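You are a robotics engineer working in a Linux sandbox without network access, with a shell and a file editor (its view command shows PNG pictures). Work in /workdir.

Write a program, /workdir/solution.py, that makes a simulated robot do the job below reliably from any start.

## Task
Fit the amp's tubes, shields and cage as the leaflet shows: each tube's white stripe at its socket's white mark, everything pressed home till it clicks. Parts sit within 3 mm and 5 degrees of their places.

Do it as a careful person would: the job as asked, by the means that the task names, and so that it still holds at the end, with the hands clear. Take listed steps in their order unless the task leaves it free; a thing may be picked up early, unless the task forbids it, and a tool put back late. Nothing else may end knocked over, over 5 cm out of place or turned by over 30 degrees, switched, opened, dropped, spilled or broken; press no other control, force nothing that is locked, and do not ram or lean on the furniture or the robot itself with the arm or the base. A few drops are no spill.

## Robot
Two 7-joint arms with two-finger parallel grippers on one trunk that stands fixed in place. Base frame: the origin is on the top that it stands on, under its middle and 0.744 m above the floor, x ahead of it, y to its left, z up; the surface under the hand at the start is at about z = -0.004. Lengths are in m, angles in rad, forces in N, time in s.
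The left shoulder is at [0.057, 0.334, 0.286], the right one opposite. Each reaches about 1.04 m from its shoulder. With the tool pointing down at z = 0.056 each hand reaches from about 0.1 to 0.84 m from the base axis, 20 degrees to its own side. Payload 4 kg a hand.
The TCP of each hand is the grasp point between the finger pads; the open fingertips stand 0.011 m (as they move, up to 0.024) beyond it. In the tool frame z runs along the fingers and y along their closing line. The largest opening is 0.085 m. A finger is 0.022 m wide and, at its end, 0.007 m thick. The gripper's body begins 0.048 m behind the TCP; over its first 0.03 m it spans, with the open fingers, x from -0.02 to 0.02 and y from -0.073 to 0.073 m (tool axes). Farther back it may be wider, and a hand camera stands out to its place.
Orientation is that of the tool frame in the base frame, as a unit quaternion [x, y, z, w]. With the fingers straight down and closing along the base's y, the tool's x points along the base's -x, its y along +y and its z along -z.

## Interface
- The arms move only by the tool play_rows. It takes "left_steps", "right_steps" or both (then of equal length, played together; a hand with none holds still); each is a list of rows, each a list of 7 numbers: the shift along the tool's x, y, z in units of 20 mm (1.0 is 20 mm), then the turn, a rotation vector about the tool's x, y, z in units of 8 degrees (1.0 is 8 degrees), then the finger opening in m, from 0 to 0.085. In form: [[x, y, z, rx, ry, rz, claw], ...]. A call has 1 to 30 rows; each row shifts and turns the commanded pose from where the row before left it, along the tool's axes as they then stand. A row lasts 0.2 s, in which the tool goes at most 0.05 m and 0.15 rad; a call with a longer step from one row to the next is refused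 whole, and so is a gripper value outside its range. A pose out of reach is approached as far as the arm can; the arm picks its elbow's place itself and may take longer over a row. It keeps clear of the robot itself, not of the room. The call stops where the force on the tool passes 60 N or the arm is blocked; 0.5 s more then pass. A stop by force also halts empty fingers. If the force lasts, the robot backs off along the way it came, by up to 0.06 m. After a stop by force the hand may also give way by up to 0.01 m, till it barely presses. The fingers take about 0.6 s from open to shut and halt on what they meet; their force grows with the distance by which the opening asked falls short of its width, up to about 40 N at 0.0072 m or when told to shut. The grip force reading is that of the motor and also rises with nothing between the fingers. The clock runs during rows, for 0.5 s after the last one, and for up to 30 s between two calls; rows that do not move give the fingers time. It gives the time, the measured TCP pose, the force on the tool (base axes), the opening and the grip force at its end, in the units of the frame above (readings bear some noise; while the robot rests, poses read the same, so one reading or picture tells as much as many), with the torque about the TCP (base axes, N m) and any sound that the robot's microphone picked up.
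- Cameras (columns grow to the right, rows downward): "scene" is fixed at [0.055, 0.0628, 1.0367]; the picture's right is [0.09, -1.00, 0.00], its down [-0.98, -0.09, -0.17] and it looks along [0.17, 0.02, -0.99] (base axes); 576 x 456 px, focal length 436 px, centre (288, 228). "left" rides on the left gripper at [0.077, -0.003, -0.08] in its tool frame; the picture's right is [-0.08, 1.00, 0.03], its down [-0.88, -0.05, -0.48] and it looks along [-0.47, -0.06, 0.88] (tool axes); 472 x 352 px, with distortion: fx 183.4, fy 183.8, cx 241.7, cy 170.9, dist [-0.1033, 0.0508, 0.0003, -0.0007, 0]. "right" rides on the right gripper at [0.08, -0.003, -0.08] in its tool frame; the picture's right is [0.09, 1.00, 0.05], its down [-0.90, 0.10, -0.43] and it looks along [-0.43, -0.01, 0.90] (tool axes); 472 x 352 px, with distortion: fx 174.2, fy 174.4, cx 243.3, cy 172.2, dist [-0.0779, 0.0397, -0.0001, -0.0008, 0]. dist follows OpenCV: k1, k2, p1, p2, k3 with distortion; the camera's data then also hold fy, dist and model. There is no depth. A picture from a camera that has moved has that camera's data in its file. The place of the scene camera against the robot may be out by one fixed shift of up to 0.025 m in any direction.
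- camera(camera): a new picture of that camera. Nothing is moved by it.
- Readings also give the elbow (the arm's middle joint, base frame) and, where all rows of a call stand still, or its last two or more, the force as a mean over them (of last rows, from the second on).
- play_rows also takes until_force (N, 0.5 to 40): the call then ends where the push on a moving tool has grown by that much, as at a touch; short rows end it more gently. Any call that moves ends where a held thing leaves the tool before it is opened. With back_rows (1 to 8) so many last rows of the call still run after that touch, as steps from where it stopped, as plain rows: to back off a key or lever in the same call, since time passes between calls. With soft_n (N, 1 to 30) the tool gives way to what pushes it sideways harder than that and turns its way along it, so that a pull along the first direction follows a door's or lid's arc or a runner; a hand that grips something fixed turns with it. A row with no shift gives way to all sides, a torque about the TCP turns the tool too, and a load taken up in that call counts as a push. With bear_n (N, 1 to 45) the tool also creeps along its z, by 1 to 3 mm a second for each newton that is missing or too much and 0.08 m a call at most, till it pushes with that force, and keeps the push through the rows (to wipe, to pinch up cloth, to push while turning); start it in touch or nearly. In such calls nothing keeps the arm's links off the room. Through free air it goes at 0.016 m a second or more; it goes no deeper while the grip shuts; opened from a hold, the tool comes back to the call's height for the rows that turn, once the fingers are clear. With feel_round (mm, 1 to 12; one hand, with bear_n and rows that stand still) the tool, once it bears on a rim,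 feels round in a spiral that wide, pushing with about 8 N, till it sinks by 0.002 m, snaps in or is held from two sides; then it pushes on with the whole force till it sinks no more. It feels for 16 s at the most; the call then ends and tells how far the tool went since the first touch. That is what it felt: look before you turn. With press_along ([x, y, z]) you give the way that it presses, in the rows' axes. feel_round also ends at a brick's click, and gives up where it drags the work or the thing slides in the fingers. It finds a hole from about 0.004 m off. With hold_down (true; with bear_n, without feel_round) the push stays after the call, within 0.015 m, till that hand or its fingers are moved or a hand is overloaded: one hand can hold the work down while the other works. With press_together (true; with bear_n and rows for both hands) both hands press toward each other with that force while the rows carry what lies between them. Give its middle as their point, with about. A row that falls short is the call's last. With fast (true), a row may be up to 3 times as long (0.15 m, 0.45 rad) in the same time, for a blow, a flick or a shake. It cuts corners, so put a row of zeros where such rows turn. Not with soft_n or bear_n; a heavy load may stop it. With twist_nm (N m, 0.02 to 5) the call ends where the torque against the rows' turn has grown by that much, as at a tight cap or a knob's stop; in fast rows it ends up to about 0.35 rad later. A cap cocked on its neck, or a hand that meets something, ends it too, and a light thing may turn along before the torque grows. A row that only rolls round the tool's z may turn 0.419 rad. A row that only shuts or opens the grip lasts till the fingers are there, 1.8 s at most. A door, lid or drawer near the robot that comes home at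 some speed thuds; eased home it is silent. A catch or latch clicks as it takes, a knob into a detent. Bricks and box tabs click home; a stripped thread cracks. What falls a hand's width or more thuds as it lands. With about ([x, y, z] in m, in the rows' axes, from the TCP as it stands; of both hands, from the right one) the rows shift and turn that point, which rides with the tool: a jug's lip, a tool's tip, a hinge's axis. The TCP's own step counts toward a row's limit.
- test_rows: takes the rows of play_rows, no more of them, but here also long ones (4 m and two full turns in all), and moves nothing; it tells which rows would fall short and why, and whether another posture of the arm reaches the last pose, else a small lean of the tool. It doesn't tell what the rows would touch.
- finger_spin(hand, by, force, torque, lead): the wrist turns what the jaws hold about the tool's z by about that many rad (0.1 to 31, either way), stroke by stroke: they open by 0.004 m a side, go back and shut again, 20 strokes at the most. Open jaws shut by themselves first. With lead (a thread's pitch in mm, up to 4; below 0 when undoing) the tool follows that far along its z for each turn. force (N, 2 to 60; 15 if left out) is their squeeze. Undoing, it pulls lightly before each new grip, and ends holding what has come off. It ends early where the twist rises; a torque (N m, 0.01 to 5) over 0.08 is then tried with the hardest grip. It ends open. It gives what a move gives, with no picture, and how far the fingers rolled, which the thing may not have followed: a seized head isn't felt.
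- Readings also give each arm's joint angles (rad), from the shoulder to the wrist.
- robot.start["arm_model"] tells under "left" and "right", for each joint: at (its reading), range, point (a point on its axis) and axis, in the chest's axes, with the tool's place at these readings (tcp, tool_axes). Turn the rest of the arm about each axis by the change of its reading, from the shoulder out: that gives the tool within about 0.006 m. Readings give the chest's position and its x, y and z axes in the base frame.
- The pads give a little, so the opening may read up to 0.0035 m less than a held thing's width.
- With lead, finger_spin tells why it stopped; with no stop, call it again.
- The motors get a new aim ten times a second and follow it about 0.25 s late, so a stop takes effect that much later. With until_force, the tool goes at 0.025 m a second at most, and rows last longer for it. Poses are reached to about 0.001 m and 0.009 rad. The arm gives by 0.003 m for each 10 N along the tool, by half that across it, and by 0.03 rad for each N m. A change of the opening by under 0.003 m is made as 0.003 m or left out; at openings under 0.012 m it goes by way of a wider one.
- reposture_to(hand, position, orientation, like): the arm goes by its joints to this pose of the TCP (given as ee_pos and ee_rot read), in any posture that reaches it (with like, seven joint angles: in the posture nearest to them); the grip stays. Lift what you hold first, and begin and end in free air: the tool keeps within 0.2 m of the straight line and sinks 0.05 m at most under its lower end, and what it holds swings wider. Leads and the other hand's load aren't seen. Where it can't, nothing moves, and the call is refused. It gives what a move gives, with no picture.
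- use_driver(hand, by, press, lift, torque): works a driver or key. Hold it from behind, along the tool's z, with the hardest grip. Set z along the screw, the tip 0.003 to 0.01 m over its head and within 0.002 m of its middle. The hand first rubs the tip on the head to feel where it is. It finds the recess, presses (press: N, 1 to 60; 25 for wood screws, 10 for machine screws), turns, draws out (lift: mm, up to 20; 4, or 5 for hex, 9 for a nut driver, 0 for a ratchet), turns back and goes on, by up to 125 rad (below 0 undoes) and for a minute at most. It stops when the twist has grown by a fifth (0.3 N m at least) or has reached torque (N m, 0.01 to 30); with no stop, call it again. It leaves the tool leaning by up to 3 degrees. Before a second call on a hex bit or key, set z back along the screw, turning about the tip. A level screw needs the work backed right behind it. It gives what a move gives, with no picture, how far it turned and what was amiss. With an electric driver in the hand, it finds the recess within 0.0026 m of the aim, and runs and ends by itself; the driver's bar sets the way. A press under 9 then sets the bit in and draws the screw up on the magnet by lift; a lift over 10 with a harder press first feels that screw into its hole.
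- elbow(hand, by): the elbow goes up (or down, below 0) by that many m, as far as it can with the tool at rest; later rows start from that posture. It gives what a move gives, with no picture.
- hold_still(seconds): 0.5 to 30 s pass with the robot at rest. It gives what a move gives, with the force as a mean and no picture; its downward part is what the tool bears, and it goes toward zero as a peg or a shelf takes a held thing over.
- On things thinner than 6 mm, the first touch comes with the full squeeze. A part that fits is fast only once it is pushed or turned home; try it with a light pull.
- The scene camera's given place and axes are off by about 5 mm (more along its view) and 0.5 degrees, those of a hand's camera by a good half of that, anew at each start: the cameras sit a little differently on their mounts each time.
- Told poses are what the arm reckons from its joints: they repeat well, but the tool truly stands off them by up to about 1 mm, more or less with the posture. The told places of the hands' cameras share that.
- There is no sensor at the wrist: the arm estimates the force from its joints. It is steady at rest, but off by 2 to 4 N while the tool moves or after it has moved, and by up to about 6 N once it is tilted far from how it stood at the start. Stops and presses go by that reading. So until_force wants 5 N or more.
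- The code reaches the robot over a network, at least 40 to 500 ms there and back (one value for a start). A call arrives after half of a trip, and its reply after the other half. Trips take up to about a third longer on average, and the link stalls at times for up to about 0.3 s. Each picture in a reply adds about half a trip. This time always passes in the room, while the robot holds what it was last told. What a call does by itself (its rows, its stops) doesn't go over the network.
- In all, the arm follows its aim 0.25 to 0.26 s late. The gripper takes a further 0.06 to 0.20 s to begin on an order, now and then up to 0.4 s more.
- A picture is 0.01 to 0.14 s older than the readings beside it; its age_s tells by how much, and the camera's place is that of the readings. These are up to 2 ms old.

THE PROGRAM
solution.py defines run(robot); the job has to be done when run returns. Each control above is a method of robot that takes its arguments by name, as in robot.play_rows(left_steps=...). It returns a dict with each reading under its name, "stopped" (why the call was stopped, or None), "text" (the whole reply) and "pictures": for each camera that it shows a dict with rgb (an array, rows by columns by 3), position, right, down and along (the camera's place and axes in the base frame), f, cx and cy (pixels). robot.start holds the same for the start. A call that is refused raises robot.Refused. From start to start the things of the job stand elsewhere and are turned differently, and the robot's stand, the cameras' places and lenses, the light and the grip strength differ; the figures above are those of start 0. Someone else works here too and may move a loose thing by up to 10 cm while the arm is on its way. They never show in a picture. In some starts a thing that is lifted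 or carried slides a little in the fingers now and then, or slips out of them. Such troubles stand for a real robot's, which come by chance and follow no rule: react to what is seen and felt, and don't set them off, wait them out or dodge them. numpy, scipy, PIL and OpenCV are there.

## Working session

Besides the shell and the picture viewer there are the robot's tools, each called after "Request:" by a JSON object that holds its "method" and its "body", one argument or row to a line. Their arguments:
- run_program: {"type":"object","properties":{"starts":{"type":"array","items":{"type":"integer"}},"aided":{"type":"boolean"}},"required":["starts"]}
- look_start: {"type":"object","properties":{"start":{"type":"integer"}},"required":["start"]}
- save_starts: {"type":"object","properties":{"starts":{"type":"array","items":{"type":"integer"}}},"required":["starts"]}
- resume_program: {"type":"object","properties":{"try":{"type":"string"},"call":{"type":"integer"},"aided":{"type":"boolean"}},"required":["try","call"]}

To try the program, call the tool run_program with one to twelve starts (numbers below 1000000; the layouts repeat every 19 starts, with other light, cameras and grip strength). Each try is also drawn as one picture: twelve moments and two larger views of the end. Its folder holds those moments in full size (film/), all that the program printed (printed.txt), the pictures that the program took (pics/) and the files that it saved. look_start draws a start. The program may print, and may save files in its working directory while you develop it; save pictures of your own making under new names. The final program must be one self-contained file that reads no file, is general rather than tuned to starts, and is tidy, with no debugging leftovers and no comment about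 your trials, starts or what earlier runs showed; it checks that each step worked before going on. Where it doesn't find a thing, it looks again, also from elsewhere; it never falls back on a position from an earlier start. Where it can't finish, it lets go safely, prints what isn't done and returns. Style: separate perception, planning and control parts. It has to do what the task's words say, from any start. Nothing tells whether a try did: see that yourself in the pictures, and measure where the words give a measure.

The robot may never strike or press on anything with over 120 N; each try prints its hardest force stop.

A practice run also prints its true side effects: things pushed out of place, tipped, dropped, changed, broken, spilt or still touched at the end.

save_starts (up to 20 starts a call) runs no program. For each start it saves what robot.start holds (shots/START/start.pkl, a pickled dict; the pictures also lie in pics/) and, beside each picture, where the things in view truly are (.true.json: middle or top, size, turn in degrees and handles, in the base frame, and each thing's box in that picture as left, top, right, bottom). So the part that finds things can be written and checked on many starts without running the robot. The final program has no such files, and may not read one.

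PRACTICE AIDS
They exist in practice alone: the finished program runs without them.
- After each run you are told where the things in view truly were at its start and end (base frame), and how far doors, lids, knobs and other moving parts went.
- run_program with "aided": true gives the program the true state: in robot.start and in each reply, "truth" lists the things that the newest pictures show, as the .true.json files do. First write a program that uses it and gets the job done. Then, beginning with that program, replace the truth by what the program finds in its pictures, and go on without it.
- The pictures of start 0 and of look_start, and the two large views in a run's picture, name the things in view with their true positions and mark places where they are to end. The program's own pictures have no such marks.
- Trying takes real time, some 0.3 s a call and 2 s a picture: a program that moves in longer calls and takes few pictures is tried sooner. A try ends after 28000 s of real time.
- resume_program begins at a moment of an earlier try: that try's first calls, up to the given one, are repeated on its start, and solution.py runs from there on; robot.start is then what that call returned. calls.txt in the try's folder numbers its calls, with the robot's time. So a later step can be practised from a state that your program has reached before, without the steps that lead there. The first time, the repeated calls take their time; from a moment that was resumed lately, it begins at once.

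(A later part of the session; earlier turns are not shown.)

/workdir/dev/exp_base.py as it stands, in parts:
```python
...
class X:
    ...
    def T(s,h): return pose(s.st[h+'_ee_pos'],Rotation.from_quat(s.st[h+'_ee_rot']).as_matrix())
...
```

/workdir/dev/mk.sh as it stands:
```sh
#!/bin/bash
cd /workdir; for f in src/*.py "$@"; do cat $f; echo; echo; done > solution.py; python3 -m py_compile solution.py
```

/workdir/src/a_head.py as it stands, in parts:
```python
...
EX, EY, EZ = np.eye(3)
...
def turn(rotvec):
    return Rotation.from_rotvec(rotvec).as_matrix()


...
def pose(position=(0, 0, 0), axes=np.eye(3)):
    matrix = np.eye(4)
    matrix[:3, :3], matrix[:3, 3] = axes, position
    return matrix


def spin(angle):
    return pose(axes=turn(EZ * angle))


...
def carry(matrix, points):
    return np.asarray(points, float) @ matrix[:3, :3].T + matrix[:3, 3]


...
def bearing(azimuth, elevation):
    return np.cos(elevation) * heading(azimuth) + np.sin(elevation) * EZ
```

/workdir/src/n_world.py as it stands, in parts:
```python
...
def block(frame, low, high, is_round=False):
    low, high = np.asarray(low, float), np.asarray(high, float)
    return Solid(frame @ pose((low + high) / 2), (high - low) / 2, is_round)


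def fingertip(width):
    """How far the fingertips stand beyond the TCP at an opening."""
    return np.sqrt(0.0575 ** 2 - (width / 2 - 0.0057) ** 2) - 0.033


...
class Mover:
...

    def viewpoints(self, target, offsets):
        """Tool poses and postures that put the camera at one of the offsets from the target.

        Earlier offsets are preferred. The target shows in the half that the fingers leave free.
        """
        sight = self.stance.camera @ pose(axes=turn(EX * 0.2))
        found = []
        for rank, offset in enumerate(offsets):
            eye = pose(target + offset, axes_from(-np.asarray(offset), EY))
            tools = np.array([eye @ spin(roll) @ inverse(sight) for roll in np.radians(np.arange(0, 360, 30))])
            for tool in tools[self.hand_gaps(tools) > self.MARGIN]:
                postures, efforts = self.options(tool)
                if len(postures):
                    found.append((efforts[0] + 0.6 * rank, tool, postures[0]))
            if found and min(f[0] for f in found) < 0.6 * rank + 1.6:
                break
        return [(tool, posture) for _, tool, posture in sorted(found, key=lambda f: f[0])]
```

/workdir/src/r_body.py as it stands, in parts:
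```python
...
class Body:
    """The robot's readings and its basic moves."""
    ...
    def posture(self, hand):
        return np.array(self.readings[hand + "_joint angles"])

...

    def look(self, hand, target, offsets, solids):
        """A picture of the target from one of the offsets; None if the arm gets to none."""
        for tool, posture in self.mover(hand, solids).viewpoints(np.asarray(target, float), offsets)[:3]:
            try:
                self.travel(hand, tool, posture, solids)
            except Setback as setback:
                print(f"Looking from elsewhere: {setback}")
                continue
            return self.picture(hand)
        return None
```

View /workdir/v/a.png

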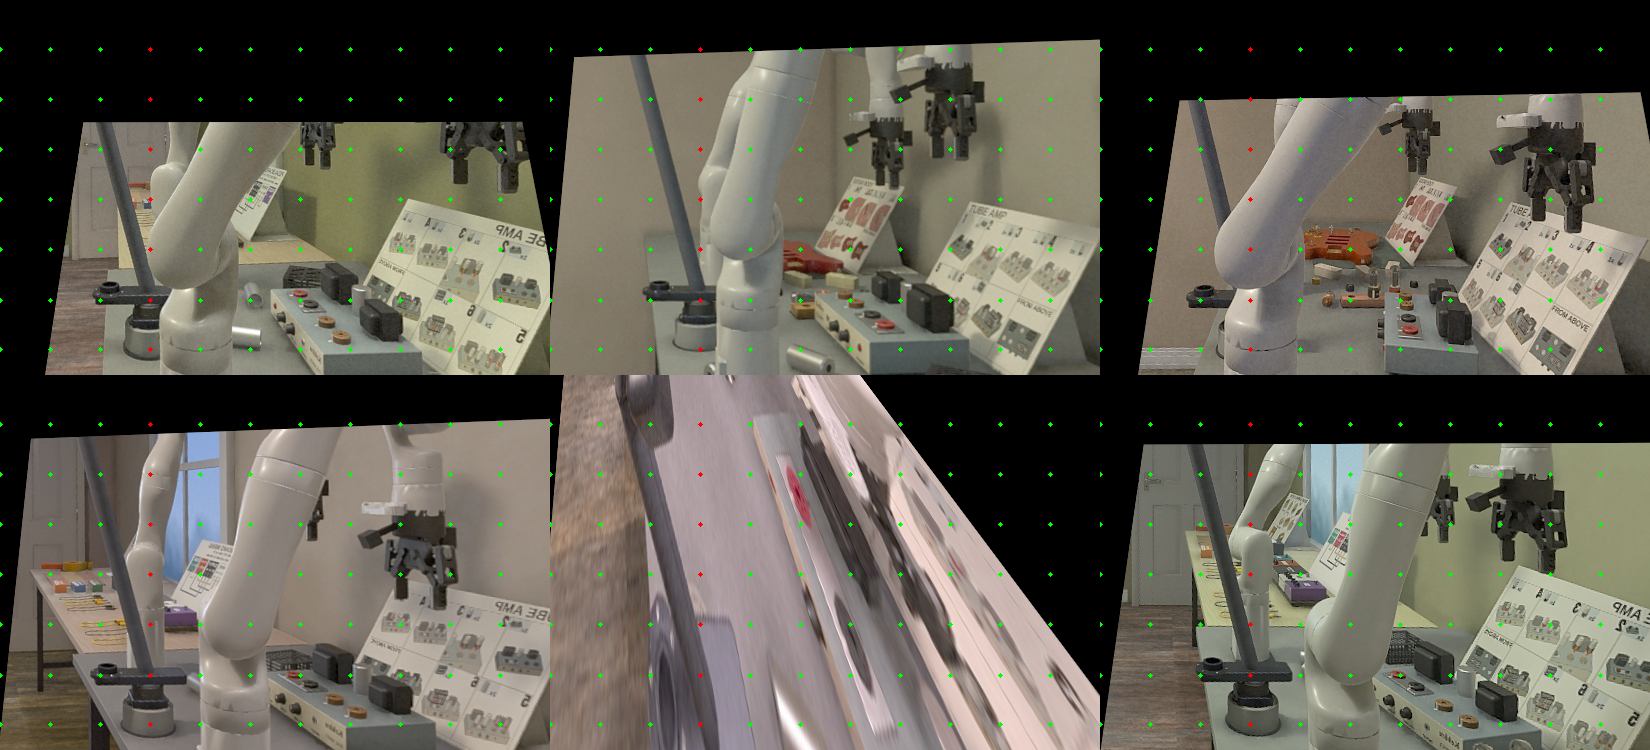

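```bash
cd /workdir; python3 - <<'E'
p='/workdir/src/n_world.py'; s=open(p).read()
s=s.replace("def viewpoints(self, target, offsets):","def viewpoints(self, target, offsets, rolls):").replace("for roll in np.radians(np.arange(0, 360, 30))])","for roll in np.radians(rolls)])")
s=s.replace('''def fingertip(width):''','''def trunk_solids():
    """The mast between the robot's arms."""
    return [block(pose(), (-0.058, -0.053, -0.02), (0.048, 0.053, 0.1), True),
            block(pose(), (-0.12, -0.032, 0.09), (0.078, 0.032, 0.135)),
            block(pose((-0.005, 0, 0.12), turn(EY * -0.245)), (-0.028, -0.028, 0), (0.028, 0.028, 0.9), True)]


def fingertip(width):''')
open(p,'w').write(s)
p='/workdir/src/r_body.py'; s=open(p).read()
s=s.replace("def look(self, hand, target, offsets, solids):","def look(self, hand, target, offsets, solids, rolls=range(0, 360, 30)):").replace("float), offsets)[:3]","float), offsets, rolls)[:3]")
open(p,'w').write(s)
E
cat > dev/e2.py <<'E'
import pickle, time
def run(robot):
    b=Body(robot); T={}
    for t in robot.start['truth']: T.setdefault(t['name'],[]).append(t)
    def fr(t): return pose([*t['centre'][:2],t['foot_top_z'][0]])@spin(np.radians(t['yaw']+90))
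    a=T['amp chassis'][0]; s=a['size'][0]/.3; A=fr(a); z0=A[2,3]; L=fr(T['leaflet'][0]); k=T['leaflet'][0]['size'][0]/.412
    solids=trunk_solids()+[block(pose(),(-1,-2,-1),(2,2,z0+.04)),block(A,s*np.array([-.095,-.15,0]),s*np.array([.095,.15,.076])),block(A,s*np.array([0.01,-.15,0]),s*np.array([.095,.15,.13])),
       block(L@pose([-.095*k,0,0],turn(EY*.42)),(0,-.21*k,0),(.1,.21*k,.29*k)),block(pose(),(L[0,3]+.11,-2,-1),(2,2,2)),block(pose(),(.42,.56,0),(1,2,.3))]
    for n in ('preamp tube','power tube','rectifier tube','tube shield','tube cage'):
        for t in T.get(n,[]):
            r=.08 if 'cage' in n else .02 if t['tilt']<10 else .05
            solids.append(block(fr(t),(-r,-r,0),(r,r,t['foot_top_z'][1]-z0),True))
    out=[]
    def look(tag,h,p,offs,**kw):
        t=time.time();c=time.process_time()
        v=b.look(h,p,offs,solids,**kw)
        log.write(f"{tag} {h} {v is not None} t={b.readings['t']} real={time.time()-t:.1f} cpu={time.process_time()-c:.1f} {b.posture(h)}\n")
        if v is not None: out.append((tag,dict(v.__dict__)))
    log=open('log.txt','w')
    def above(d): return [d*EZ]+[d*bearing(az,np.radians(e)) for e in (70,50) for az in np.radians([0,90,-90,180])]
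    def park(h): look('over',h,[.36,.33 if h=='left' else -.33,0],above(.4))
    for h,sg in (('left',1),('right',-1)): park(h)
    for h,sg in (('left',1),('right',-1)):
        for x,y in ((.47,.36),(.33,.36),(.2,.3),(.14,.12),(.28,.18),(.42,.2)):
            look('survey',h,[x,y*sg,0],above(.28))
        row=carry(A,s*np.array([-.0275,.007,.075])); side=A[:3,1]
        for dy,az,el,rolls in ((.06,180,62,range(0,360,30)),(-.06,180,62,range(0,360,30)),(.02,180,80,[0,15,-15]),(-.02,180,80,[180,165,195]),(0,180,85,[90,75,105]),(.03*sg,115*sg,48,range(0,360,30))):
            look('cal',h,row+dy*side,[d*bearing(np.radians(az),np.radians(el)) for d in (.16,.19,.22)],rolls=rolls)
        for n in (('preamp tube','power tube','rectifier tube') if sg>0 else ('tube shield','tube cage')):
            for i,t in enumerate(T.get(n,[])):
                d=.22 if 'cage' in n else .17
                look(f'{n}{i}',h,t['centre'],[d*EZ,(d+.04)*EZ]+above(d)[1:])
                for az in (t['yaw'],t['yaw']+120,t['yaw']+240):
                    look(f'{n}{i}',h,t['centre'],[dd*bearing(np.radians(az+da),np.radians(e)) for dd,e in ((d,55),(d+.03,65)) for da in (0,30,-30)])
        park(h)
    pickle.dump((T,out),open('views.pkl','wb'))
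    print(len(out))
E
dev/mk.sh dev/e2.py
```

```text
(no output)
```

Request:
{"method": "run_program", "body": {
  "starts": [0,11],
  "aided": true
}}

```text
start 0: the program ran to its end; ended at 358 s after 136 calls; force stops 0; side effects: none; picture: runs/009_start0/film.png
truly, at the start (base frame, m): preamp tube middle [0.184, 0.22, 0.01], turned -36.0 degrees; preamp tube middle [0.474, 0.296, 0.01], turned 171.0 degrees; power tube middle [0.377, 0.22, 0.011], turned -109.0 degrees; rectifier tube middle [0.305, 0.272, 0.052], turned 63.0 degrees; tube shield middle [0.223, -0.033, 0.014], turned 39.0 degrees; tube shield middle [0.166, -0.234, 0.014], turned -9.0 degrees; tube cage middle [0.417, -0.272, 0.021], turned 110.0 degrees; black tone knob middle [0.437, 0.385, 0.004], turned -61.0 degrees; amp chassis middle [0.394, 0.014, 0.057], turned -90.0 degrees; tube holder middle [0.332, 0.278, 0.007], turned -78.0 degrees; gold volume knob middle [0.343, 0.424, 0.004], turned -95.0 degrees; leaflet middle [0.619, 0.025, 0.126], turned -90.0 degrees; black tone knob middle [0.288, 0.412, 0.004], turned -110.0 degrees; soapbar pickup middle [0.376, 0.541, 0.011], turned 41.0 degrees; soapbar pickup middle [0.307, 0.501, 0.011], turned 13.0 degrees
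truly, at the end (base frame, m): preamp tube middle [0.184, 0.22, 0.01], turned -36.0 degrees; preamp tube middle [0.474, 0.296, 0.01], turned 171.0 degrees; power tube middle [0.377, 0.22, 0.011], turned -109.0 degrees; rectifier tube middle [0.305, 0.272, 0.052], turned 63.0 degrees; tube shield middle [0.223, -0.033, 0.014], turned 39.0 degrees; tube shield middle [0.166, -0.234, 0.014], turned -9.0 degrees; tube cage middle [0.417, -0.272, 0.021], turned 110.0 degrees; tube holder middle [0.332, 0.278, 0.007], turned -78.0 degrees; black tone knob middle [0.437, 0.385, 0.004], turned -61.0 degrees; black tone knob middle [0.288, 0.412, 0.004], turned -110.0 degrees; gold volume knob middle [0.343, 0.424, 0.004], turned -95.0 degrees; gold volume knob middle [0.194, 0.417, 0.004], turned -122.0 degrees; soapbar pickup middle [0.307, 0.501, 0.011], turned 13.0 degrees; amp chassis middle [0.394, 0.014, 0.057], turned -90.0 degrees; soapbar pickup middle [0.376, 0.541, 0.011], turned 41.0 degrees; soapbar pickup middle [0.176, 0.515, 0.011], turned -21.0 degrees
55

start 11: the program ran to its end; ended at 344 s after 139 calls; force stops 0; side effects: none; picture: runs/009_start11/film.png
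truly, at the start (base frame, m): preamp tube middle [0.271, 0.305, 0.009], turned 53.0 degrees; preamp tube middle [0.483, 0.269, 0.009], turned 156.0 degrees; power tube middle [0.376, 0.326, 0.01], turned -129.0 degrees; rectifier tube middle [0.314, 0.19, 0.011], turned -95.0 degrees; tube shield middle [0.216, -0.136, 0.034], turned -70.0 degrees; tube shield middle [0.214, -0.263, 0.014], turned -4.0 degrees; tube cage middle [0.443, -0.293, 0.022], turned 79.0 degrees; amp chassis middle [0.363, 0.005, 0.061], turned -88.0 degrees; leaflet middle [0.614, 0.014, 0.132], turned -88.0 degrees; tube holder middle [0.342, 0.24, 0.006], turned -88.0 degrees; black tone knob middle [0.403, 0.387, 0.002], turned -88.0 degrees; gold volume knob middle [0.341, 0.385, 0.002], turned -88.0 degrees; black tone knob middle [0.3, 0.348, 0.002], turned -128.0 degrees; soapbar pickup middle [0.402, 0.465, 0.008], turned 48.0 degrees; soapbar pickup middle [0.308, 0.459, 0.008], turned 32.0 degrees; gold volume knob middle [0.174, 0.345, 0.002], turned -90.0 degrees
truly, at the end (base frame, m): preamp tube middle [0.271, 0.305, 0.009], turned 53.0 degrees; preamp tube middle [0.483, 0.269, 0.009], turned 156.0 degrees; power tube middle [0.376, 0.326, 0.01], turned -129.0 degrees; rectifier tube middle [0.314, 0.19, 0.011], turned -95.0 degrees; tube shield middle [0.216, -0.136, 0.034], turned -70.0 degrees; tube shield middle [0.214, -0.263, 0.014], turned -4.0 degrees; tube cage middle [0.443, -0.293, 0.022], turned 79.0 degrees; tube holder middle [0.342, 0.24, 0.006], turned -88.0 degrees; black tone knob middle [0.3, 0.348, 0.002], turned -128.0 degrees; gold volume knob middle [0.341, 0.385, 0.002], turned -88.0 degrees; black tone knob middle [0.403, 0.387, 0.002],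 turned -88.0 degrees; soapbar pickup middle [0.308, 0.459, 0.008], turned 32.0 degrees; gold volume knob middle [0.174, 0.345, 0.002], turned -90.0 degrees; soapbar pickup middle [0.402, 0.465, 0.008], turned 48.0 degrees; soapbar pickup middle [0.207, 0.467, 0.008], turned -13.0 degrees; amp chassis middle [0.363, 0.005, 0.061], turned -88.0 degrees
56
```

```bash
cd /workdir; ls runs; cat runs/*_start11/log.txt | cut -c1-120
```

```text
002_start1
003_start0
005_start0
006_start0
007_start0
008_start0
009_start0
009_start11
over left True t=1.6 real=1.2 cpu=0.1 [-0.716  0.628 -1.26   1.497  0.487  1.71   2.529]
over right True t=4.4 real=1.7 cpu=0.1 [-0.199  0.248 -0.019  1.609 -0.082  1.475  2.761]
survey left True t=7.8 real=1.8 cpu=0.1 [-0.834  0.824 -1.009  1.485  0.45   1.356  1.847]
survey left True t=11.1 real=1.7 cpu=0.1 [-0.794  0.73  -1.189  1.815  0.609  1.395  2.473]
survey left True t=13.5 real=1.3 cpu=0.0 [-0.918  0.623 -1.508  2.199  0.518  1.237  2.175]
survey left True t=17.8 real=2.1 cpu=0.1 [-0.515  0.59  -1.588  2.278  0.377  0.949  1.244]
survey left True t=20.2 real=1.4 cpu=0.1 [-0.892  0.623 -1.447  2.154  0.405  0.986  1.258]
survey left True t=22.6 real=1.3 cpu=0.1 [-0.853  0.674 -1.264  1.955  0.44   0.946  0.942]
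cal left True t=28.2 real=2.7 cpu=0.1 [ 0.274  0.756 -1.159  1.92   1.035  1.285  1.677]
cal left True t=31.9 real=2.0 cpu=0.1 [ 0.581  0.876 -1.011  1.545  1.005  1.403  1.754]
cal left True t=35.7 real=1.9 cpu=0.0 [ 0.187  0.81  -1.082  1.585  0.681  1.344  1.948]
cal left True t=52.0 real=6.9 cpu=0.1 [ 0.51   0.719 -1.154  2.238  1.412  1.093 -2.356]
cal left True t=57.4 real=2.6 cpu=0.0 [ 0.906  0.641 -0.4    1.574  0.541  1.223 -2.88 ]
cal left True t=62.2 real=2.5 cpu=0.1 [ 0.602  0.148 -0.054  2.351 -0.62   0.258 -2.121]
preamp tube0 left True t=68.8 real=3.1 cpu=0.1 [ 0.656  0.534  0.496  2.185 -0.164  0.744 -2.723]
preamp tube0 left True t=76.5 real=3.7 cpu=0.1 [ 0.265  0.557  0.435  2.145 -0.454  0.93  -1.162]
preamp tube0 left True t=88.5 real=5.2 cpu=0.1 [ 0.197  0.361 -0.693  2.442  0.845  0.799  1.925]
preamp tube0 left True t=93.2 real=2.4 cpu=0.0 [-0.045  0.532 -0.463  2.192  0.456  0.923  0.775]
preamp tube1 left True t=98.8 real=3.0 cpu=0.1 [-0.419  0.511 -0.489  2.283  0.283  0.18   0.211]
preamp tube1 left True t=106.7 real=3.6 cpu=0.0 [-0.257  0.513 -0.529  2.203  1.119  0.283  2.424]
preamp tube1 left True t=116.1 real=4.1 cpu=0.1 [ 0.147  0.628 -0.374  1.908  0.695  0.904  0.059]
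preamp tube1 left True t=121.6 real=2.4 cpu=0.1 [-0.384  0.728 -0.374  1.723 -0.136  0.962 -0.04 ]
power tube0 left True t=129.5 real=3.0 cpu=0.1 [-0.572  0.632 -0.407  1.957  0.077  0.824  2.192]
power tube0 left True t=135.5 real=2.4 cpu=0.0 [-0.026  0.48  -0.503  2.267  0.965  0.74   1.173]
power tube0 left True t=141.4 real=2.5 cpu=0.0 [-0.232  0.607 -0.436  1.939  0.278  0.986 -0.389]
power tube0 left True t=147.6 real=2.4 cpu=0.0 [-0.648  0.572 -0.401  2.079 -0.232  0.646 -2.072]
rectifier tube0 left True t=160.8 real=5.0 cpu=0.0 [-0.539  0.66  -0.852  2.196  0.379  0.646  1.489]
rectifier tube0 left True t=166.3 real=2.2 cpu=0.0 [-0.131  0.52  -1.031  2.218  0.707  0.906  0.124]
rectifier tube0 left True t=169.8 real=1.6 cpu=0.0 [-0.464  0.628 -0.838  2.19   0.166  0.684 -0.614]
rectifier tube0 left True t=180.4 real=3.9 cpu=0.1 [-0.375  0.452 -0.539  2.386 -0.429  0.298 -2.258]
over left True t=186.3 real=2.3 cpu=0.1 [-0.267 -0.293 -0.419  2.138  0.023  1.023 -0.735]
survey right True t=188.8 real=1.2 cpu=0.1 [-0.284  0.529  0.031  1.593 -0.187  1.169  2.443]
survey right True t=191.4 real=1.3 cpu=0.1 [-0.407  0.267  0.024  2.021 -0.171  1.018  2.578]
survey right True t=193.6 real=1.1 cpu=0.0 [-0.302  0.049 -0.126  2.304 -0.098  0.983  2.806]
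survey right True t=197.3 real=1.8 cpu=0.1 [-0.099  0.272 -1.028  2.182  0.065  0.932  2.121]
survey right True t=199.5 real=1.2 cpu=0.1 [-0.389  0.323 -0.773  2.061  0.056  0.963  2.162]
survey right True t=203.2 real=1.8 cpu=0.1 [-0.525  0.346 -0.696  2.011  0.021  0.81   1.365]
cal right True t=208.7 real=2.5 cpu=0.1 [ 0.422  0.585 -0.899  1.972  1.045  0.822  0.653]
cal right True t=214.5 real=2.5 cpu=0.1 [ 0.386  0.593 -0.913  1.936  0.939  1.031  1.794]
cal right True t=218.3 real=1.7 cpu=0.0 [ 0.246  0.628 -0.845  1.689  0.471  1.009  1.607]
cal right True t=232.1 real=5.0 cpu=0.1 [ 0.597  0.56  -0.925  2.192  1.162  0.909 -2.117]
cal right True t=238.2 real=2.4 cpu=0.0 [ 0.077  0.511 -1.04   2.211  0.937  0.585 -0.517]
cal right True t=253.4 real=5.5 cpu=0.1 [-0.01   0.49  -1.147  2.395  1.745  0.449  2.169]
tube shield0 right True t=261.2 real=3.0 cpu=0.1 [-0.225  0.754 -1.194  2.152  0.665  0.916  1.719]
tube shield0 right True t=266.8 real=2.4 cpu=0.0 [-0.668  1.075 -1.246  2.157  0.543  0.798  2.744]
tube shield0 right True t=277.3 real=4.0 cpu=0.1 [-0.063  0.96  -1.258  1.97   0.632  1.34   0.042]
tube shield0 right True t=282.3 real=2.2 cpu=0.0 [ 0.538  0.88  -1.408  2.302  1.117  1.471  0.894]
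tube shield1 right True t=289.9 real=3.0 cpu=0.1 [-0.244  0.918 -1.395  2.325  0.965  1.159  2.316]
tube shield1 right True t=297.0 real=2.8 cpu=0.0 [-0.874  0.813 -1.061  2.264  0.476  0.97   0.358]
tube shield1 right True t=300.9 real=1.7 cpu=0.0 [ 0.098  0.703 -1.211  2.436  0.932  1.164  0.393]
tube shield1 right True t=310.1 real=3.5 cpu=0.0 [-0.986  0.637 -0.787  2.391 -0.031  0.562 -2.323]
tube cage0 right True t=317.6 real=3.0 cpu=0.1 [-0.96   0.45  -1.183  2.276  0.688  0.578 -0.234]
tube cage0 right True t=321.6 real=1.8 cpu=0.0 [-0.208  0.785 -1.124  1.862  0.949  1.452 -0.243]
tube cage0 right True t=329.6 real=3.1 cpu=0.0 [-1.204  0.824 -1.566  2.316  1.237  0.726  2.04 ]
tube cage0 right True t=336.7 real=3.0 cpu=0.1 [-0.97   1.014 -1.176  1.63   0.435  1.285  0.07 ]
over right True t=343.8 real=2.8 cpu=0.1 [-1.021  0.731 -1.564  1.576  0.532  1.648  2.009]
```

Request:
{"method": "run_program", "body": {
  "starts": [1,2,3,4,5,6,7,8,9,10,12,13],
  "aided": true
}}

```text
start 1: the program ran to its end; ended at 385 s after 146 calls; force stops 0; side effects: none; picture: runs/010_start1/film.png
truly, at the start (base frame, m): preamp tube middle [0.22, 0.229, 0.011], turned -82.0 degrees; preamp tube middle [0.535, 0.165, 0.011], turned -16.0 degrees; power tube middle [0.457, 0.225, 0.012], turned 55.0 degrees; rectifier tube middle [0.364, 0.195, 0.013], turned 87.0 degrees; tube shield middle [0.168, -0.172, 0.015], turned -83.0 degrees; tube shield middle [0.191, -0.298, 0.015], turned 30.0 degrees; tube cage middle [0.337, -0.325, 0.024], turned 167.0 degrees; leaflet middle [0.569, -0.163, 0.119], turned -97.0 degrees; tube holder middle [0.398, 0.124, 0.008], turned -87.0 degrees; amp chassis middle [0.362, -0.094, 0.063], turned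 -96.0 degrees; black tone knob middle [0.495, 0.239, 0.004], turned -52.0 degrees; gold volume knob middle [0.364, 0.25, 0.004], turned -125.0 degrees; black tone knob middle [0.34, 0.293, 0.004], turned -105.0 degrees; soapbar pickup middle [0.491, 0.354, 0.01], turned -50.0 degrees; soapbar pickup middle [0.407, 0.394, 0.01], turned -2.0 degrees; gold volume knob middle [0.231, 0.316, 0.004], turned -74.0 degrees
truly, at the end (base frame, m): preamp tube middle [0.22, 0.229, 0.011], turned -82.0 degrees; preamp tube middle [0.535, 0.165, 0.011], turned -16.0 degrees; power tube middle [0.457, 0.225, 0.012], turned 55.0 degrees; rectifier tube middle [0.364, 0.195, 0.013], turned 87.0 degrees; tube shield middle [0.168, -0.172, 0.015], turned -83.0 degrees; tube shield middle [0.191, -0.298, 0.015], turned 30.0 degrees; tube cage middle [0.337, -0.325, 0.024], turned 167.0 degrees; gold volume knob middle [0.364, 0.25, 0.004], turned -125.0 degrees; black tone knob middle [0.34, 0.293, 0.004], turned -105.0 degrees; leaflet middle [0.569, -0.163, 0.119], turned -97.0 degrees; soapbar pickup middle [0.407, 0.394, 0.01], turned -2.0 degrees; amp chassis middle [0.362, -0.094, 0.063], turned -96.0 degrees; black tone knob middle [0.495, 0.239, 0.004], turned -52.0 degrees; soapbar pickup middle [0.491, 0.354, 0.01], turned -50.0 degrees; gold volume knob middle [0.231, 0.316, 0.004], turned -74.0 degrees; soapbar pickup middle [0.295, 0.411, 0.01], turned -26.0 degrees
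56

start 2: the program ran to its end; ended at 344 s after 144 calls; force stops 0; side effects: none; picture: runs/010_start2/film.png
truly, at the start (base frame, m): preamp tube middle [0.215, 0.351, 0.006], turned -90.0 degrees; preamp tube middle [0.47, 0.286, 0.036], turned -147.0 degrees; power tube middle [0.413, 0.295, 0.045], turned 178.0 degrees; rectifier tube middle [0.528, 0.277, 0.049], turned -3.0 degrees; tube shield middle [0.105, -0.12, 0.01], turned 60.0 degrees; tube shield middle [0.112, -0.212, 0.01], turned 39.0 degrees; tube cage middle [0.376, -0.155, 0.017], turned 19.0 degrees; amp chassis middle [0.39, 0.076, 0.054], turned -96.0 degrees; tube holder middle [0.442, 0.29, 0.002], turned -99.0 degrees; gold volume knob middle [0.483, 0.461, 0.0], turned -51.0 degrees; black tone knob middle [0.541, 0.433, 0.0], turned -52.0 degrees; black tone knob middle [0.35, 0.499, 0.0], turned -72.0 degrees; soapbar pickup middle [0.412, 0.534, 0.006], turned 3.0 degrees; leaflet middle [0.64, 0.05, 0.117], turned -96.0 degrees; gold volume knob middle [0.258, 0.489, 0.0], turned -89.0 degrees; soapbar pickup middle [0.513, 0.56, 0.006], turned -34.0 degrees
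truly, at the end (base frame, m): preamp tube middle [0.215, 0.351, 0.006], turned -90.0 degrees; preamp tube middle [0.47, 0.286, 0.036], turned -147.0 degrees; power tube middle [0.413, 0.295, 0.045], turned 178.0 degrees; rectifier tube middle [0.528, 0.277, 0.049], turned -3.0 degrees; tube shield middle [0.105, -0.12, 0.01], turned 60.0 degrees; tube shield middle [0.112, -0.212, 0.01], turned 39.0 degrees; tube cage middle [0.376, -0.155, 0.017], turned 19.0 degrees; tube holder middle [0.442, 0.29, 0.002], turned -99.0 degrees; gold volume knob middle [0.483, 0.461, 0.0], turned -51.0 degrees; black tone knob middle [0.35, 0.499, 0.0], turned -72.0 degrees; soapbar pickup middle [0.412, 0.534, 0.006], turned 3.0 degrees; black tone knob middle [0.541, 0.433, 0.0], turned -52.0 degrees; gold volume knob middle [0.258, 0.489, 0.0], turned -89.0 degrees; soapbar pickup middle [0.513, 0.56, 0.006], turned -34.0 degrees; soapbar pickup middle [0.301, 0.576, 0.006], turned -20.0 degrees; amp chassis middle [0.39, 0.076, 0.054], turned -96.0 degrees
56

start 3: the program ran to its end; ended at 389 s after 147 calls; force stops 0; side effects: none; picture: runs/010_start3/film.png
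truly, at the start (base frame, m): preamp tube middle [0.177, 0.126, 0.01], turned -80.0 degrees; preamp tube middle [0.413, 0.249, 0.01], turned -82.0 degrees; power tube middle [0.376, 0.278, 0.012], turned -38.0 degrees; rectifier tube middle [0.324, 0.177, 0.058], turned -28.0 degrees; tube shield middle [0.144, -0.128, 0.015], turned 147.0 degrees; tube shield middle [0.215, -0.327, 0.015], turned -125.0 degrees; tube cage middle [0.402, -0.381, 0.023], turned 18.0 degrees; tube holder middle [0.356, 0.176, 0.007], turned -92.0 degrees; amp chassis middle [0.379, -0.069, 0.064], turned -101.0 degrees; leaflet middle [0.611, -0.088, 0.121], turned -98.0 degrees; gold volume knob middle [0.398, 0.331, 0.003], turned -87.0 degrees; black tone knob middle [0.513, 0.337, 0.003], turned -105.0 degrees; gold volume knob middle [0.276, 0.285, 0.003], turned -40.0 degrees; black tone knob middle [0.341, 0.364, 0.003], turned -143.0 degrees; soapbar pickup middle [0.413, 0.407, 0.009], turned -1.0 degrees; soapbar pickup middle [0.504, 0.429, 0.009], turned -10.0 degrees
truly, at the end (base frame, m): preamp tube middle [0.177, 0.126, 0.01], turned -80.0 degrees; preamp tube middle [0.413, 0.249, 0.01], turned -82.0 degrees; power tube middle [0.376, 0.278, 0.012], turned -38.0 degrees; rectifier tube middle [0.324, 0.177, 0.058], turned -28.0 degrees; tube shield middle [0.144, -0.128, 0.015], turned 147.0 degrees; tube shield middle [0.215, -0.327, 0.015], turned -125.0 degrees; tube cage middle [0.402, -0.381, 0.023], turned 18.0 degrees; gold volume knob middle [0.276, 0.285, 0.003], turned -40.0 degrees; gold volume knob middle [0.398, 0.331, 0.003], turned -87.0 degrees; black tone knob middle [0.341, 0.364, 0.003], turned -143.0 degrees; tube holder middle [0.356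, 0.176, 0.007], turned -92.0 degrees; soapbar pickup middle [0.413, 0.407, 0.009], turned -1.0 degrees; soapbar pickup middle [0.276, 0.436, 0.009], turned -61.0 degrees; amp chassis middle [0.379, -0.069, 0.064], turned -101.0 degrees; black tone knob middle [0.513, 0.337, 0.003], turned -105.0 degrees; soapbar pickup middle [0.504, 0.429, 0.009], turned -10.0 degrees
56

start 4: the program ran to its end; ended at 376 s after 152 calls; force stops 0; side effects: none; picture: runs/010_start4/film.png
truly, at the start (base frame, m): preamp tube middle [0.222, 0.274, 0.012], turned -112.0 degrees; preamp tube middle [0.534, 0.214, 0.012], turned 101.0 degrees; power tube middle [0.425, 0.164, 0.013], turned 68.0 degrees; rectifier tube middle [0.289, 0.221, 0.056], turned -160.0 degrees; tube shield middle [0.104, -0.105, 0.016], turned -74.0 degrees; tube shield middle [0.112, -0.221, 0.016], turned 95.0 degrees; tube cage middle [0.336, -0.278, 0.024], turned 51.0 degrees; leaflet middle [0.554, -0.071, 0.129], turned -95.0 degrees; amp chassis middle [0.348, -0.033, 0.061], turned -95.0 degrees; tube holder middle [0.319, 0.219, 0.008], turned -94.0 degrees; gold volume knob middle [0.402, 0.286, 0.005], turned -63.0 degrees; black tone knob middle [0.347, 0.364, 0.005], turned -92.0 degrees; black tone knob middle [0.476, 0.333, 0.005], turned -123.0 degrees
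truly, at the end (base frame, m): preamp tube middle [0.222, 0.274, 0.012], turned -112.0 degrees; preamp tube middle [0.534, 0.214, 0.012], turned 101.0 degrees; power tube middle [0.425, 0.164, 0.013], turned 68.0 degrees; rectifier tube middle [0.289, 0.221, 0.056], turned -160.0 degrees; tube shield middle [0.104, -0.105, 0.016], turned -74.0 degrees; tube shield middle [0.112, -0.221, 0.016], turned 95.0 degrees; tube cage middle [0.336, -0.278, 0.024], turned 51.0 degrees; gold volume knob middle [0.402, 0.286, 0.005], turned -63.0 degrees; tube holder middle [0.319, 0.219, 0.008], turned -94.0 degrees; black tone knob middle [0.347, 0.364, 0.005], turned -92.0 degrees; black tone knob middle [0.476, 0.333, 0.005], turned -123.0 degrees; soapbar pickup middle [0.451, 0.422, 0.012], turned -13.0 degrees; gold volume knob middle [0.296, 0.393, 0.005], turned -104.0 degrees; soapbar pickup middle [0.362, 0.46, 0.012], turned 4.0 degrees; amp chassis middle [0.348, -0.033, 0.061], turned -95.0 degrees; leaflet middle [0.554, -0.071, 0.129], turned -95.0 degrees
55

start 5: the program ran to its end; ended at 338 s after 146 calls; force stops 0; side effects: none; picture: runs/010_start5/film.png
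truly, at the start (base frame, m): preamp tube middle [0.166, 0.316, 0.008], turned -167.0 degrees; preamp tube middle [0.425, 0.369, 0.008], turned 91.0 degrees; power tube middle [0.395, 0.288, 0.048], turned 27.0 degrees; rectifier tube middle [0.314, 0.249, 0.009], turned -103.0 degrees; tube shield middle [0.183, -0.004, 0.012], turned -162.0 degrees; tube shield middle [0.257, -0.221, 0.012], turned -85.0 degrees; tube cage middle [0.409, -0.272, 0.02], turned -64.0 degrees; amp chassis middle [0.36, 0.007, 0.057], turned -92.0 degrees; leaflet middle [0.594, 0.017, 0.123], turned -94.0 degrees; tube holder middle [0.365, 0.293, 0.004], turned -100.0 degrees; black tone knob middle [0.408, 0.412, 0.001], turned -106.0 degrees; gold volume knob middle [0.344, 0.41, 0.001], turned -86.0 degrees; soapbar pickup middle [0.483, 0.473, 0.007], turned -31.0 degrees; black tone knob middle [0.301, 0.379, 0.001], turned -72.0 degrees; soapbar pickup middle [0.354, 0.518, 0.007], turned 8.0 degrees
truly, at the end (base frame, m): preamp tube middle [0.166, 0.316, 0.008], turned -167.0 degrees; preamp tube middle [0.425, 0.369, 0.008], turned 91.0 degrees; power tube middle [0.395, 0.288, 0.048], turned 27.0 degrees; rectifier tube middle [0.314, 0.249, 0.009], turned -103.0 degrees; tube shield middle [0.183, -0.004, 0.012], turned -162.0 degrees; tube shield middle [0.257, -0.221, 0.012], turned -85.0 degrees; tube cage middle [0.409, -0.272, 0.02], turned -64.0 degrees; tube holder middle [0.365, 0.293, 0.004], turned -100.0 degrees; black tone knob middle [0.301, 0.379, 0.001], turned -72.0 degrees; black tone knob middle [0.408, 0.412, 0.001], turned -106.0 degrees; gold volume knob middle [0.344, 0.41, 0.001], turned -86.0 degrees; soapbar pickup middle [0.483, 0.473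, 0.007], turned -31.0 degrees; soapbar pickup middle [0.354, 0.518, 0.007], turned 8.0 degrees; amp chassis middle [0.36, 0.007, 0.057], turned -92.0 degrees; soapbar pickup middle [0.254, 0.498, 0.007], turned 12.0 degrees; gold volume knob middle [0.202, 0.464, 0.001], turned -50.0 degrees
55

start 6: the program ran to its end; ended at 372 s after 150 calls; force stops 0; side effects: none; picture: runs/010_start6/film.png
truly, at the start (base frame, m): preamp tube middle [0.139, 0.17, 0.014], turned -90.0 degrees; preamp tube middle [0.465, 0.248, 0.014], turned -100.0 degrees; power tube middle [0.381, 0.254, 0.015], turned -104.0 degrees; rectifier tube middle [0.282, 0.265, 0.015], turned -102.0 degrees; tube shield middle [0.189, -0.158, 0.018], turned 126.0 degrees; tube shield middle [0.042, -0.198, 0.018], turned 33.0 degrees; tube cage middle [0.373, -0.345, 0.026], turned 58.0 degrees; tube holder middle [0.345, 0.186, 0.01], turned -84.0 degrees; amp chassis middle [0.351, -0.03, 0.066], turned -86.0 degrees; leaflet middle [0.597, -0.017, 0.127], turned -86.0 degrees; black tone knob middle [0.434, 0.336, 0.007], turned -137.0 degrees; gold volume knob middle [0.331, 0.329, 0.007], turned -113.0 degrees; soapbar pickup middle [0.403, 0.437, 0.014], turned 49.0 degrees; black tone knob middle [0.215, 0.354, 0.007], turned -127.0 degrees; soapbar pickup middle [0.286, 0.455, 0.014], turned 29.0 degrees; gold volume knob middle [0.154, 0.348, 0.007], turned -60.0 degrees
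truly, at the end (base frame, m): preamp tube middle [0.139, 0.17, 0.014], turned -90.0 degrees; preamp tube middle [0.465, 0.248, 0.014], turned -100.0 degrees; power tube middle [0.381, 0.254, 0.015], turned -104.0 degrees; rectifier tube middle [0.282, 0.265, 0.015], turned -102.0 degrees; tube shield middle [0.189, -0.158, 0.018], turned 126.0 degrees; tube shield middle [0.042, -0.198, 0.018], turned 33.0 degrees; tube cage middle [0.373, -0.345, 0.026], turned 58.0 degrees; gold volume knob middle [0.331, 0.329, 0.007], turned -113.0 degrees; tube holder middle [0.345, 0.186, 0.01], turned -84.0 degrees; black tone knob middle [0.434, 0.336, 0.007], turned -137.0 degrees; black tone knob middle [0.215, 0.354, 0.007], turned -127.0 degrees; soapbar pickup middle [0.403, 0.437, 0.014], turned 49.0 degrees; soapbar pickup middle [0.286, 0.455, 0.014], turned 29.0 degrees; gold volume knob middle [0.154, 0.348, 0.007], turned -60.0 degrees; soapbar pickup middle [0.189, 0.423, 0.014], turned -59.0 degrees; amp chassis middle [0.351, -0.03, 0.066], turned -86.0 degrees
55

start 7: the program ran to its end; ended at 371 s after 149 calls; force stops 0; side effects: none; picture: runs/010_start7/film.png
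truly, at the start (base frame, m): preamp tube middle [0.232, 0.269, 0.006], turned -106.0 degrees; preamp tube middle [0.466, 0.296, 0.006], turned -100.0 degrees; power tube middle [0.307, 0.197, 0.048], turned -11.0 degrees; rectifier tube middle [0.365, 0.304, 0.007], turned 104.0 degrees; tube shield middle [0.144, -0.082, 0.01], turned 34.0 degrees; tube shield middle [0.109, -0.218, 0.01], turned 175.0 degrees; tube cage middle [0.335, -0.296, 0.018], turned 42.0 degrees; black tone knob middle [0.475, 0.359, -0.001], turned -130.0 degrees; gold volume knob middle [0.364, 0.356, -0.001], turned -93.0 degrees; soapbar pickup middle [0.447, 0.422, 0.004], turned -44.0 degrees; tube holder middle [0.277, 0.201, 0.002], turned -97.0 degrees; black tone knob middle [0.288, 0.339, -0.001], turned -122.0 degrees; soapbar pickup middle [0.34, 0.434, 0.004], turned -5.0 degrees; amp chassis middle [0.349, -0.024, 0.057], turned -93.0 degrees; leaflet middle [0.6, -0.039, 0.13], turned -93.0 degrees; gold volume knob middle [0.259, 0.389, -0.001], turned -139.0 degrees
truly, at the end (base frame, m): preamp tube middle [0.232, 0.269, 0.006], turned -106.0 degrees; preamp tube middle [0.466, 0.296, 0.006], turned -100.0 degrees; power tube middle [0.307, 0.197, 0.048], turned -11.0 degrees; rectifier tube middle [0.365, 0.304, 0.007], turned 104.0 degrees; tube shield middle [0.144, -0.082, 0.01], turned 34.0 degrees; tube shield middle [0.109, -0.218, 0.01], turned 175.0 degrees; tube cage middle [0.335, -0.296, 0.018], turned 42.0 degrees; gold volume knob middle [0.364, 0.356, -0.001], turned -93.0 degrees; black tone knob middle [0.288, 0.339, -0.001], turned -122.0 degrees; black tone knob middle [0.475, 0.359, -0.001], turned -130.0 degrees; tube holder middle [0.277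, 0.201, 0.002], turned -97.0 degrees; soapbar pickup middle [0.447, 0.422, 0.004], turned -44.0 degrees; soapbar pickup middle [0.34, 0.434, 0.004], turned -5.0 degrees; gold volume knob middle [0.259, 0.389, -0.001], turned -139.0 degrees; amp chassis middle [0.349, -0.024, 0.057], turned -93.0 degrees; soapbar pickup middle [0.24, 0.449, 0.004], turned -54.0 degrees
56

start 8: the program ran to its end; ended at 363 s after 140 calls; force stops 0; side effects: none; picture: runs/010_start8/film.png
truly, at the start (base frame, m): preamp tube middle [0.189, 0.246, 0.011], turned 155.0 degrees; preamp tube middle [0.48, 0.268, 0.011], turned -49.0 degrees; power tube middle [0.304, 0.248, 0.05], turned -11.0 degrees; rectifier tube middle [0.36, 0.249, 0.053], turned 55.0 degrees; tube shield middle [0.183, -0.176, 0.015], turned -117.0 degrees; tube shield middle [0.207, -0.265, 0.015], turned -161.0 degrees; tube cage middle [0.44, -0.325, 0.023], turned 175.0 degrees; leaflet middle [0.602, 0.021, 0.132], turned -88.0 degrees; tube holder middle [0.332, 0.249, 0.008], turned -88.0 degrees; amp chassis middle [0.361, 0.02, 0.058], turned -101.0 degrees; gold volume knob middle [0.332, 0.36, 0.006], turned -77.0 degrees; black tone knob middle [0.446, 0.387, 0.006], turned -45.0 degrees; black tone knob middle [0.257, 0.351, 0.006], turned -105.0 degrees; soapbar pickup middle [0.318, 0.462, 0.012], turned 13.0 degrees; soapbar pickup middle [0.411, 0.509, 0.012], turned -19.0 degrees
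truly, at the end (base frame, m): preamp tube middle [0.189, 0.246, 0.011], turned 155.0 degrees; preamp tube middle [0.48, 0.268, 0.011], turned -49.0 degrees; power tube middle [0.304, 0.248, 0.05], turned -11.0 degrees; rectifier tube middle [0.36, 0.249, 0.053], turned 55.0 degrees; tube shield middle [0.183, -0.176, 0.015], turned -117.0 degrees; tube shield middle [0.207, -0.265, 0.015], turned -161.0 degrees; tube cage middle [0.44, -0.325, 0.023], turned 175.0 degrees; tube holder middle [0.332, 0.249, 0.008], turned -88.0 degrees; gold volume knob middle [0.332, 0.36, 0.006], turned -77.0 degrees; black tone knob middle [0.446, 0.387, 0.006], turned -45.0 degrees; black tone knob middle [0.257, 0.351, 0.006], turned -105.0 degrees; soapbar pickup middle [0.318, 0.462, 0.012], turned 13.0 degrees; amp chassis middle [0.361, 0.02, 0.058], turned -101.0 degrees; soapbar pickup middle [0.411, 0.509, 0.012], turned -19.0 degrees; gold volume knob middle [0.165, 0.409, 0.006], turned -142.0 degrees; leaflet middle [0.602, 0.021, 0.132], turned -88.0 degrees
54

start 9: the program ran to its end; ended at 334 s after 142 calls; force stops 0; side effects: none; picture: runs/010_start9/film.png
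truly, at the start (base frame, m): preamp tube middle [0.244, 0.244, 0.012], turned -5.0 degrees; preamp tube middle [0.488, 0.264, 0.012], turned -128.0 degrees; power tube middle [0.388, 0.293, 0.013], turned 66.0 degrees; rectifier tube middle [0.304, 0.194, 0.014], turned 116.0 degrees; tube shield middle [0.16, -0.181, 0.017], turned -105.0 degrees; tube shield middle [0.275, -0.209, 0.017], turned 98.0 degrees; tube cage middle [0.407, -0.286, 0.024], turned 164.0 degrees; tube holder middle [0.383, 0.241, 0.009], turned -103.0 degrees; amp chassis middle [0.37, 0.003, 0.062], turned -96.0 degrees; black tone knob middle [0.492, 0.322, 0.005], turned -117.0 degrees; gold volume knob middle [0.413, 0.368, 0.005], turned -105.0 degrees; leaflet middle [0.617, -0.014, 0.126], turned -96.0 degrees; black tone knob middle [0.349, 0.398, 0.005], turned -106.0 degrees; soapbar pickup middle [0.509, 0.445, 0.012], turned -4.0 degrees; soapbar pickup middle [0.41, 0.467, 0.012], turned 2.0 degrees; soapbar pickup middle [0.324, 0.482, 0.012], turned -2.0 degrees
truly, at the end (base frame, m): preamp tube middle [0.244, 0.244, 0.012], turned -5.0 degrees; preamp tube middle [0.488, 0.264, 0.012], turned -128.0 degrees; power tube middle [0.388, 0.293, 0.013], turned 66.0 degrees; rectifier tube middle [0.304, 0.194, 0.014], turned 116.0 degrees; tube shield middle [0.16, -0.181, 0.017], turned -105.0 degrees; tube shield middle [0.275, -0.209, 0.017], turned 98.0 degrees; tube cage middle [0.407, -0.286, 0.024], turned 164.0 degrees; tube holder middle [0.383, 0.241, 0.009], turned -103.0 degrees; gold volume knob middle [0.413, 0.368, 0.005], turned -105.0 degrees; black tone knob middle [0.492, 0.322, 0.005], turned -117.0 degrees; black tone knob middle [0.349, 0.398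, 0.005], turned -106.0 degrees; soapbar pickup middle [0.41, 0.467, 0.012], turned 2.0 degrees; soapbar pickup middle [0.509, 0.445, 0.012], turned -4.0 degrees; soapbar pickup middle [0.324, 0.482, 0.012], turned -2.0 degrees; gold volume knob middle [0.222, 0.432, 0.005], turned -74.0 degrees; amp chassis middle [0.37, 0.003, 0.062], turned -96.0 degrees
56

start 10: the program ran to its end; ended at 346 s after 137 calls; force stops 0; side effects: none; picture: runs/010_start10/film.png
truly, at the start (base frame, m): preamp tube middle [0.102, 0.19, 0.009], turned 156.0 degrees; preamp tube middle [0.366, 0.16, 0.009], turned 90.0 degrees; power tube middle [0.271, 0.294, 0.01], turned 87.0 degrees; rectifier tube middle [0.187, 0.253, 0.01], turned 104.0 degrees; tube shield middle [0.185, -0.2, 0.013], turned -115.0 degrees; tube shield middle [0.205, -0.339, 0.013], turned -7.0 degrees; tube cage middle [0.344, -0.279, 0.02], turned 166.0 degrees; leaflet middle [0.534, -0.057, 0.127], turned -85.0 degrees; amp chassis middle [0.312, -0.006, 0.058], turned -88.0 degrees; tube holder middle [0.241, 0.221, 0.005], turned -73.0 degrees; black tone knob middle [0.384, 0.374, 0.002], turned -99.0 degrees; gold volume knob middle [0.291, 0.338, 0.002], turned -126.0 degrees; black tone knob middle [0.243, 0.363, 0.002], turned -65.0 degrees; soapbar pickup middle [0.396, 0.467, 0.007], turned -37.0 degrees; soapbar pickup middle [0.27, 0.456, 0.007], turned 13.0 degrees; gold volume knob middle [0.174, 0.382, 0.002], turned -101.0 degrees
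truly, at the end (base frame, m): preamp tube middle [0.102, 0.19, 0.009], turned 156.0 degrees; preamp tube middle [0.366, 0.16, 0.009], turned 90.0 degrees; power tube middle [0.271, 0.294, 0.01], turned 87.0 degrees; rectifier tube middle [0.187, 0.253, 0.01], turned 104.0 degrees; tube shield middle [0.185, -0.2, 0.013], turned -115.0 degrees; tube shield middle [0.205, -0.339, 0.013], turned -7.0 degrees; tube cage middle [0.344, -0.279, 0.02], turned 166.0 degrees; black tone knob middle [0.384, 0.374, 0.002], turned -99.0 degrees; soapbar pickup middle [0.396, 0.467, 0.007], turned -37.0 degrees; gold volume knob middle [0.291, 0.338, 0.002], turned -126.0 degrees; soapbar pickup middle [0.27, 0.456, 0.007], turned 13.0 degrees; black tone knob middle [0.243, 0.363, 0.002], turned -65.0 degrees; leaflet middle [0.534, -0.057, 0.127], turned -85.0 degrees; tube holder middle [0.241, 0.221, 0.005], turned -73.0 degrees; gold volume knob middle [0.174, 0.382, 0.002], turned -101.0 degrees; amp chassis middle [0.312, -0.006, 0.058], turned -88.0 degrees
56

start 12: the program ran to its end; ended at 405 s after 155 calls; force stops 0; side effects: none; picture: runs/010_start12/film.png
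truly, at the start (base frame, m): preamp tube middle [0.165, 0.245, 0.008], turned -139.0 degrees; preamp tube middle [0.388, 0.311, 0.008], turned -108.0 degrees; power tube middle [0.328, 0.274, 0.048], turned -8.0 degrees; rectifier tube middle [0.274, 0.355, 0.01], turned -43.0 degrees; tube shield middle [0.094, -0.102, 0.012], turned 132.0 degrees; tube shield middle [0.185, -0.181, 0.012], turned -143.0 degrees; tube cage middle [0.379, -0.181, 0.02], turned 1.0 degrees; gold volume knob middle [0.348, 0.397, 0.002], turned -56.0 degrees; black tone knob middle [0.376, 0.454, 0.002], turned -75.0 degrees; tube holder middle [0.299, 0.277, 0.004], turned -98.0 degrees; amp chassis middle [0.342, 0.047, 0.057], turned -85.0 degrees; black tone knob middle [0.23, 0.412, 0.002], turned -78.0 degrees; leaflet middle [0.579, -0.015, 0.128], turned -88.0 degrees; soapbar pickup middle [0.34, 0.538, 0.007], turned 23.0 degrees; soapbar pickup middle [0.261, 0.51, 0.007], turned -6.0 degrees; gold volume knob middle [0.134, 0.457, 0.002], turned -93.0 degrees
truly, at the end (base frame, m): preamp tube middle [0.165, 0.245, 0.008], turned -139.0 degrees; preamp tube middle [0.388, 0.311, 0.008], turned -108.0 degrees; power tube middle [0.328, 0.274, 0.048], turned -8.0 degrees; rectifier tube middle [0.274, 0.355, 0.01], turned -43.0 degrees; tube shield middle [0.094, -0.102, 0.012], turned 132.0 degrees; tube shield middle [0.185, -0.181, 0.012], turned -143.0 degrees; tube cage middle [0.379, -0.181, 0.02], turned 1.0 degrees; gold volume knob middle [0.348, 0.397, 0.002], turned -56.0 degrees; black tone knob middle [0.376, 0.454, 0.002], turned -75.0 degrees; tube holder middle [0.299, 0.277, 0.004], turned -98.0 degrees; black tone knob middle [0.23, 0.412, 0.002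], turned -78.0 degrees; soapbar pickup middle [0.34, 0.538, 0.007], turned 23.0 degrees; soapbar pickup middle [0.261, 0.51, 0.007], turned -6.0 degrees; soapbar pickup middle [0.179, 0.542, 0.007], turned 7.0 degrees; gold volume knob middle [0.134, 0.457, 0.002], turned -93.0 degrees; patch plug middle [0.204, -0.604, 0.001], turned -85.0 degrees
56

start 13: the program ran to its end; ended at 422 s after 160 calls; force stops 0; side effects: none; picture: runs/010_start13/film.png
truly, at the start (base frame, m): preamp tube middle [0.14, 0.212, 0.008], turned -59.0 degrees; preamp tube middle [0.273, 0.403, 0.008], turned -123.0 degrees; power tube middle [0.218, 0.322, 0.05], turned -46.0 degrees; rectifier tube middle [0.28, 0.325, 0.054], turned -3.0 degrees; tube shield middle [0.149, -0.026, 0.012], turned -42.0 degrees; tube shield middle [0.095, -0.165, 0.012], turned 96.0 degrees; tube cage middle [0.584, -0.117, 0.02], turned 80.0 degrees; amp chassis middle [0.336, 0.096, 0.06], turned -85.0 degrees; leaflet middle [0.548, 0.245, 0.119], turned -87.0 degrees; tube holder middle [0.249, 0.324, 0.004], turned -88.0 degrees; black tone knob middle [0.369, 0.414, 0.0], turned -99.0 degrees; gold volume knob middle [0.307, 0.463, 0.0], turned -110.0 degrees; black tone knob middle [0.223, 0.453, 0.0], turned -102.0 degrees; soapbar pickup middle [0.37, 0.522, 0.005], turned 13.0 degrees; gold volume knob middle [0.177, 0.429, 0.0], turned -128.0 degrees
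truly, at the end (base frame, m): preamp tube middle [0.14, 0.212, 0.008], turned -59.0 degrees; preamp tube middle [0.273, 0.403, 0.008], turned -123.0 degrees; power tube middle [0.218, 0.322, 0.05], turned -46.0 degrees; rectifier tube middle [0.28, 0.325, 0.054], turned -3.0 degrees; tube shield middle [0.149, -0.026, 0.012], turned -42.0 degrees; tube shield middle [0.095, -0.165, 0.012], turned 96.0 degrees; tube cage middle [0.584, -0.117, 0.02], turned 80.0 degrees; tube holder middle [0.249, 0.324, 0.004], turned -88.0 degrees; leaflet middle [0.548, 0.245, 0.119], turned -87.0 degrees; amp chassis middle [0.336, 0.096, 0.06], turned -85.0 degrees; black tone knob middle [0.369, 0.414, 0.0], turned -99.0 degrees; gold volume knob middle [0.307, 0.463, 0.0], turned -110.0 degrees; black tone knob middle [0.223, 0.453, 0.0], turned -102.0 degrees; gold volume knob middle [0.177, 0.429, 0.0], turned -128.0 degrees; soapbar pickup middle [0.37, 0.522, 0.005], turned 13.0 degrees; soapbar pickup middle [0.253, 0.543, 0.005], turned 65.0 degrees
55
```

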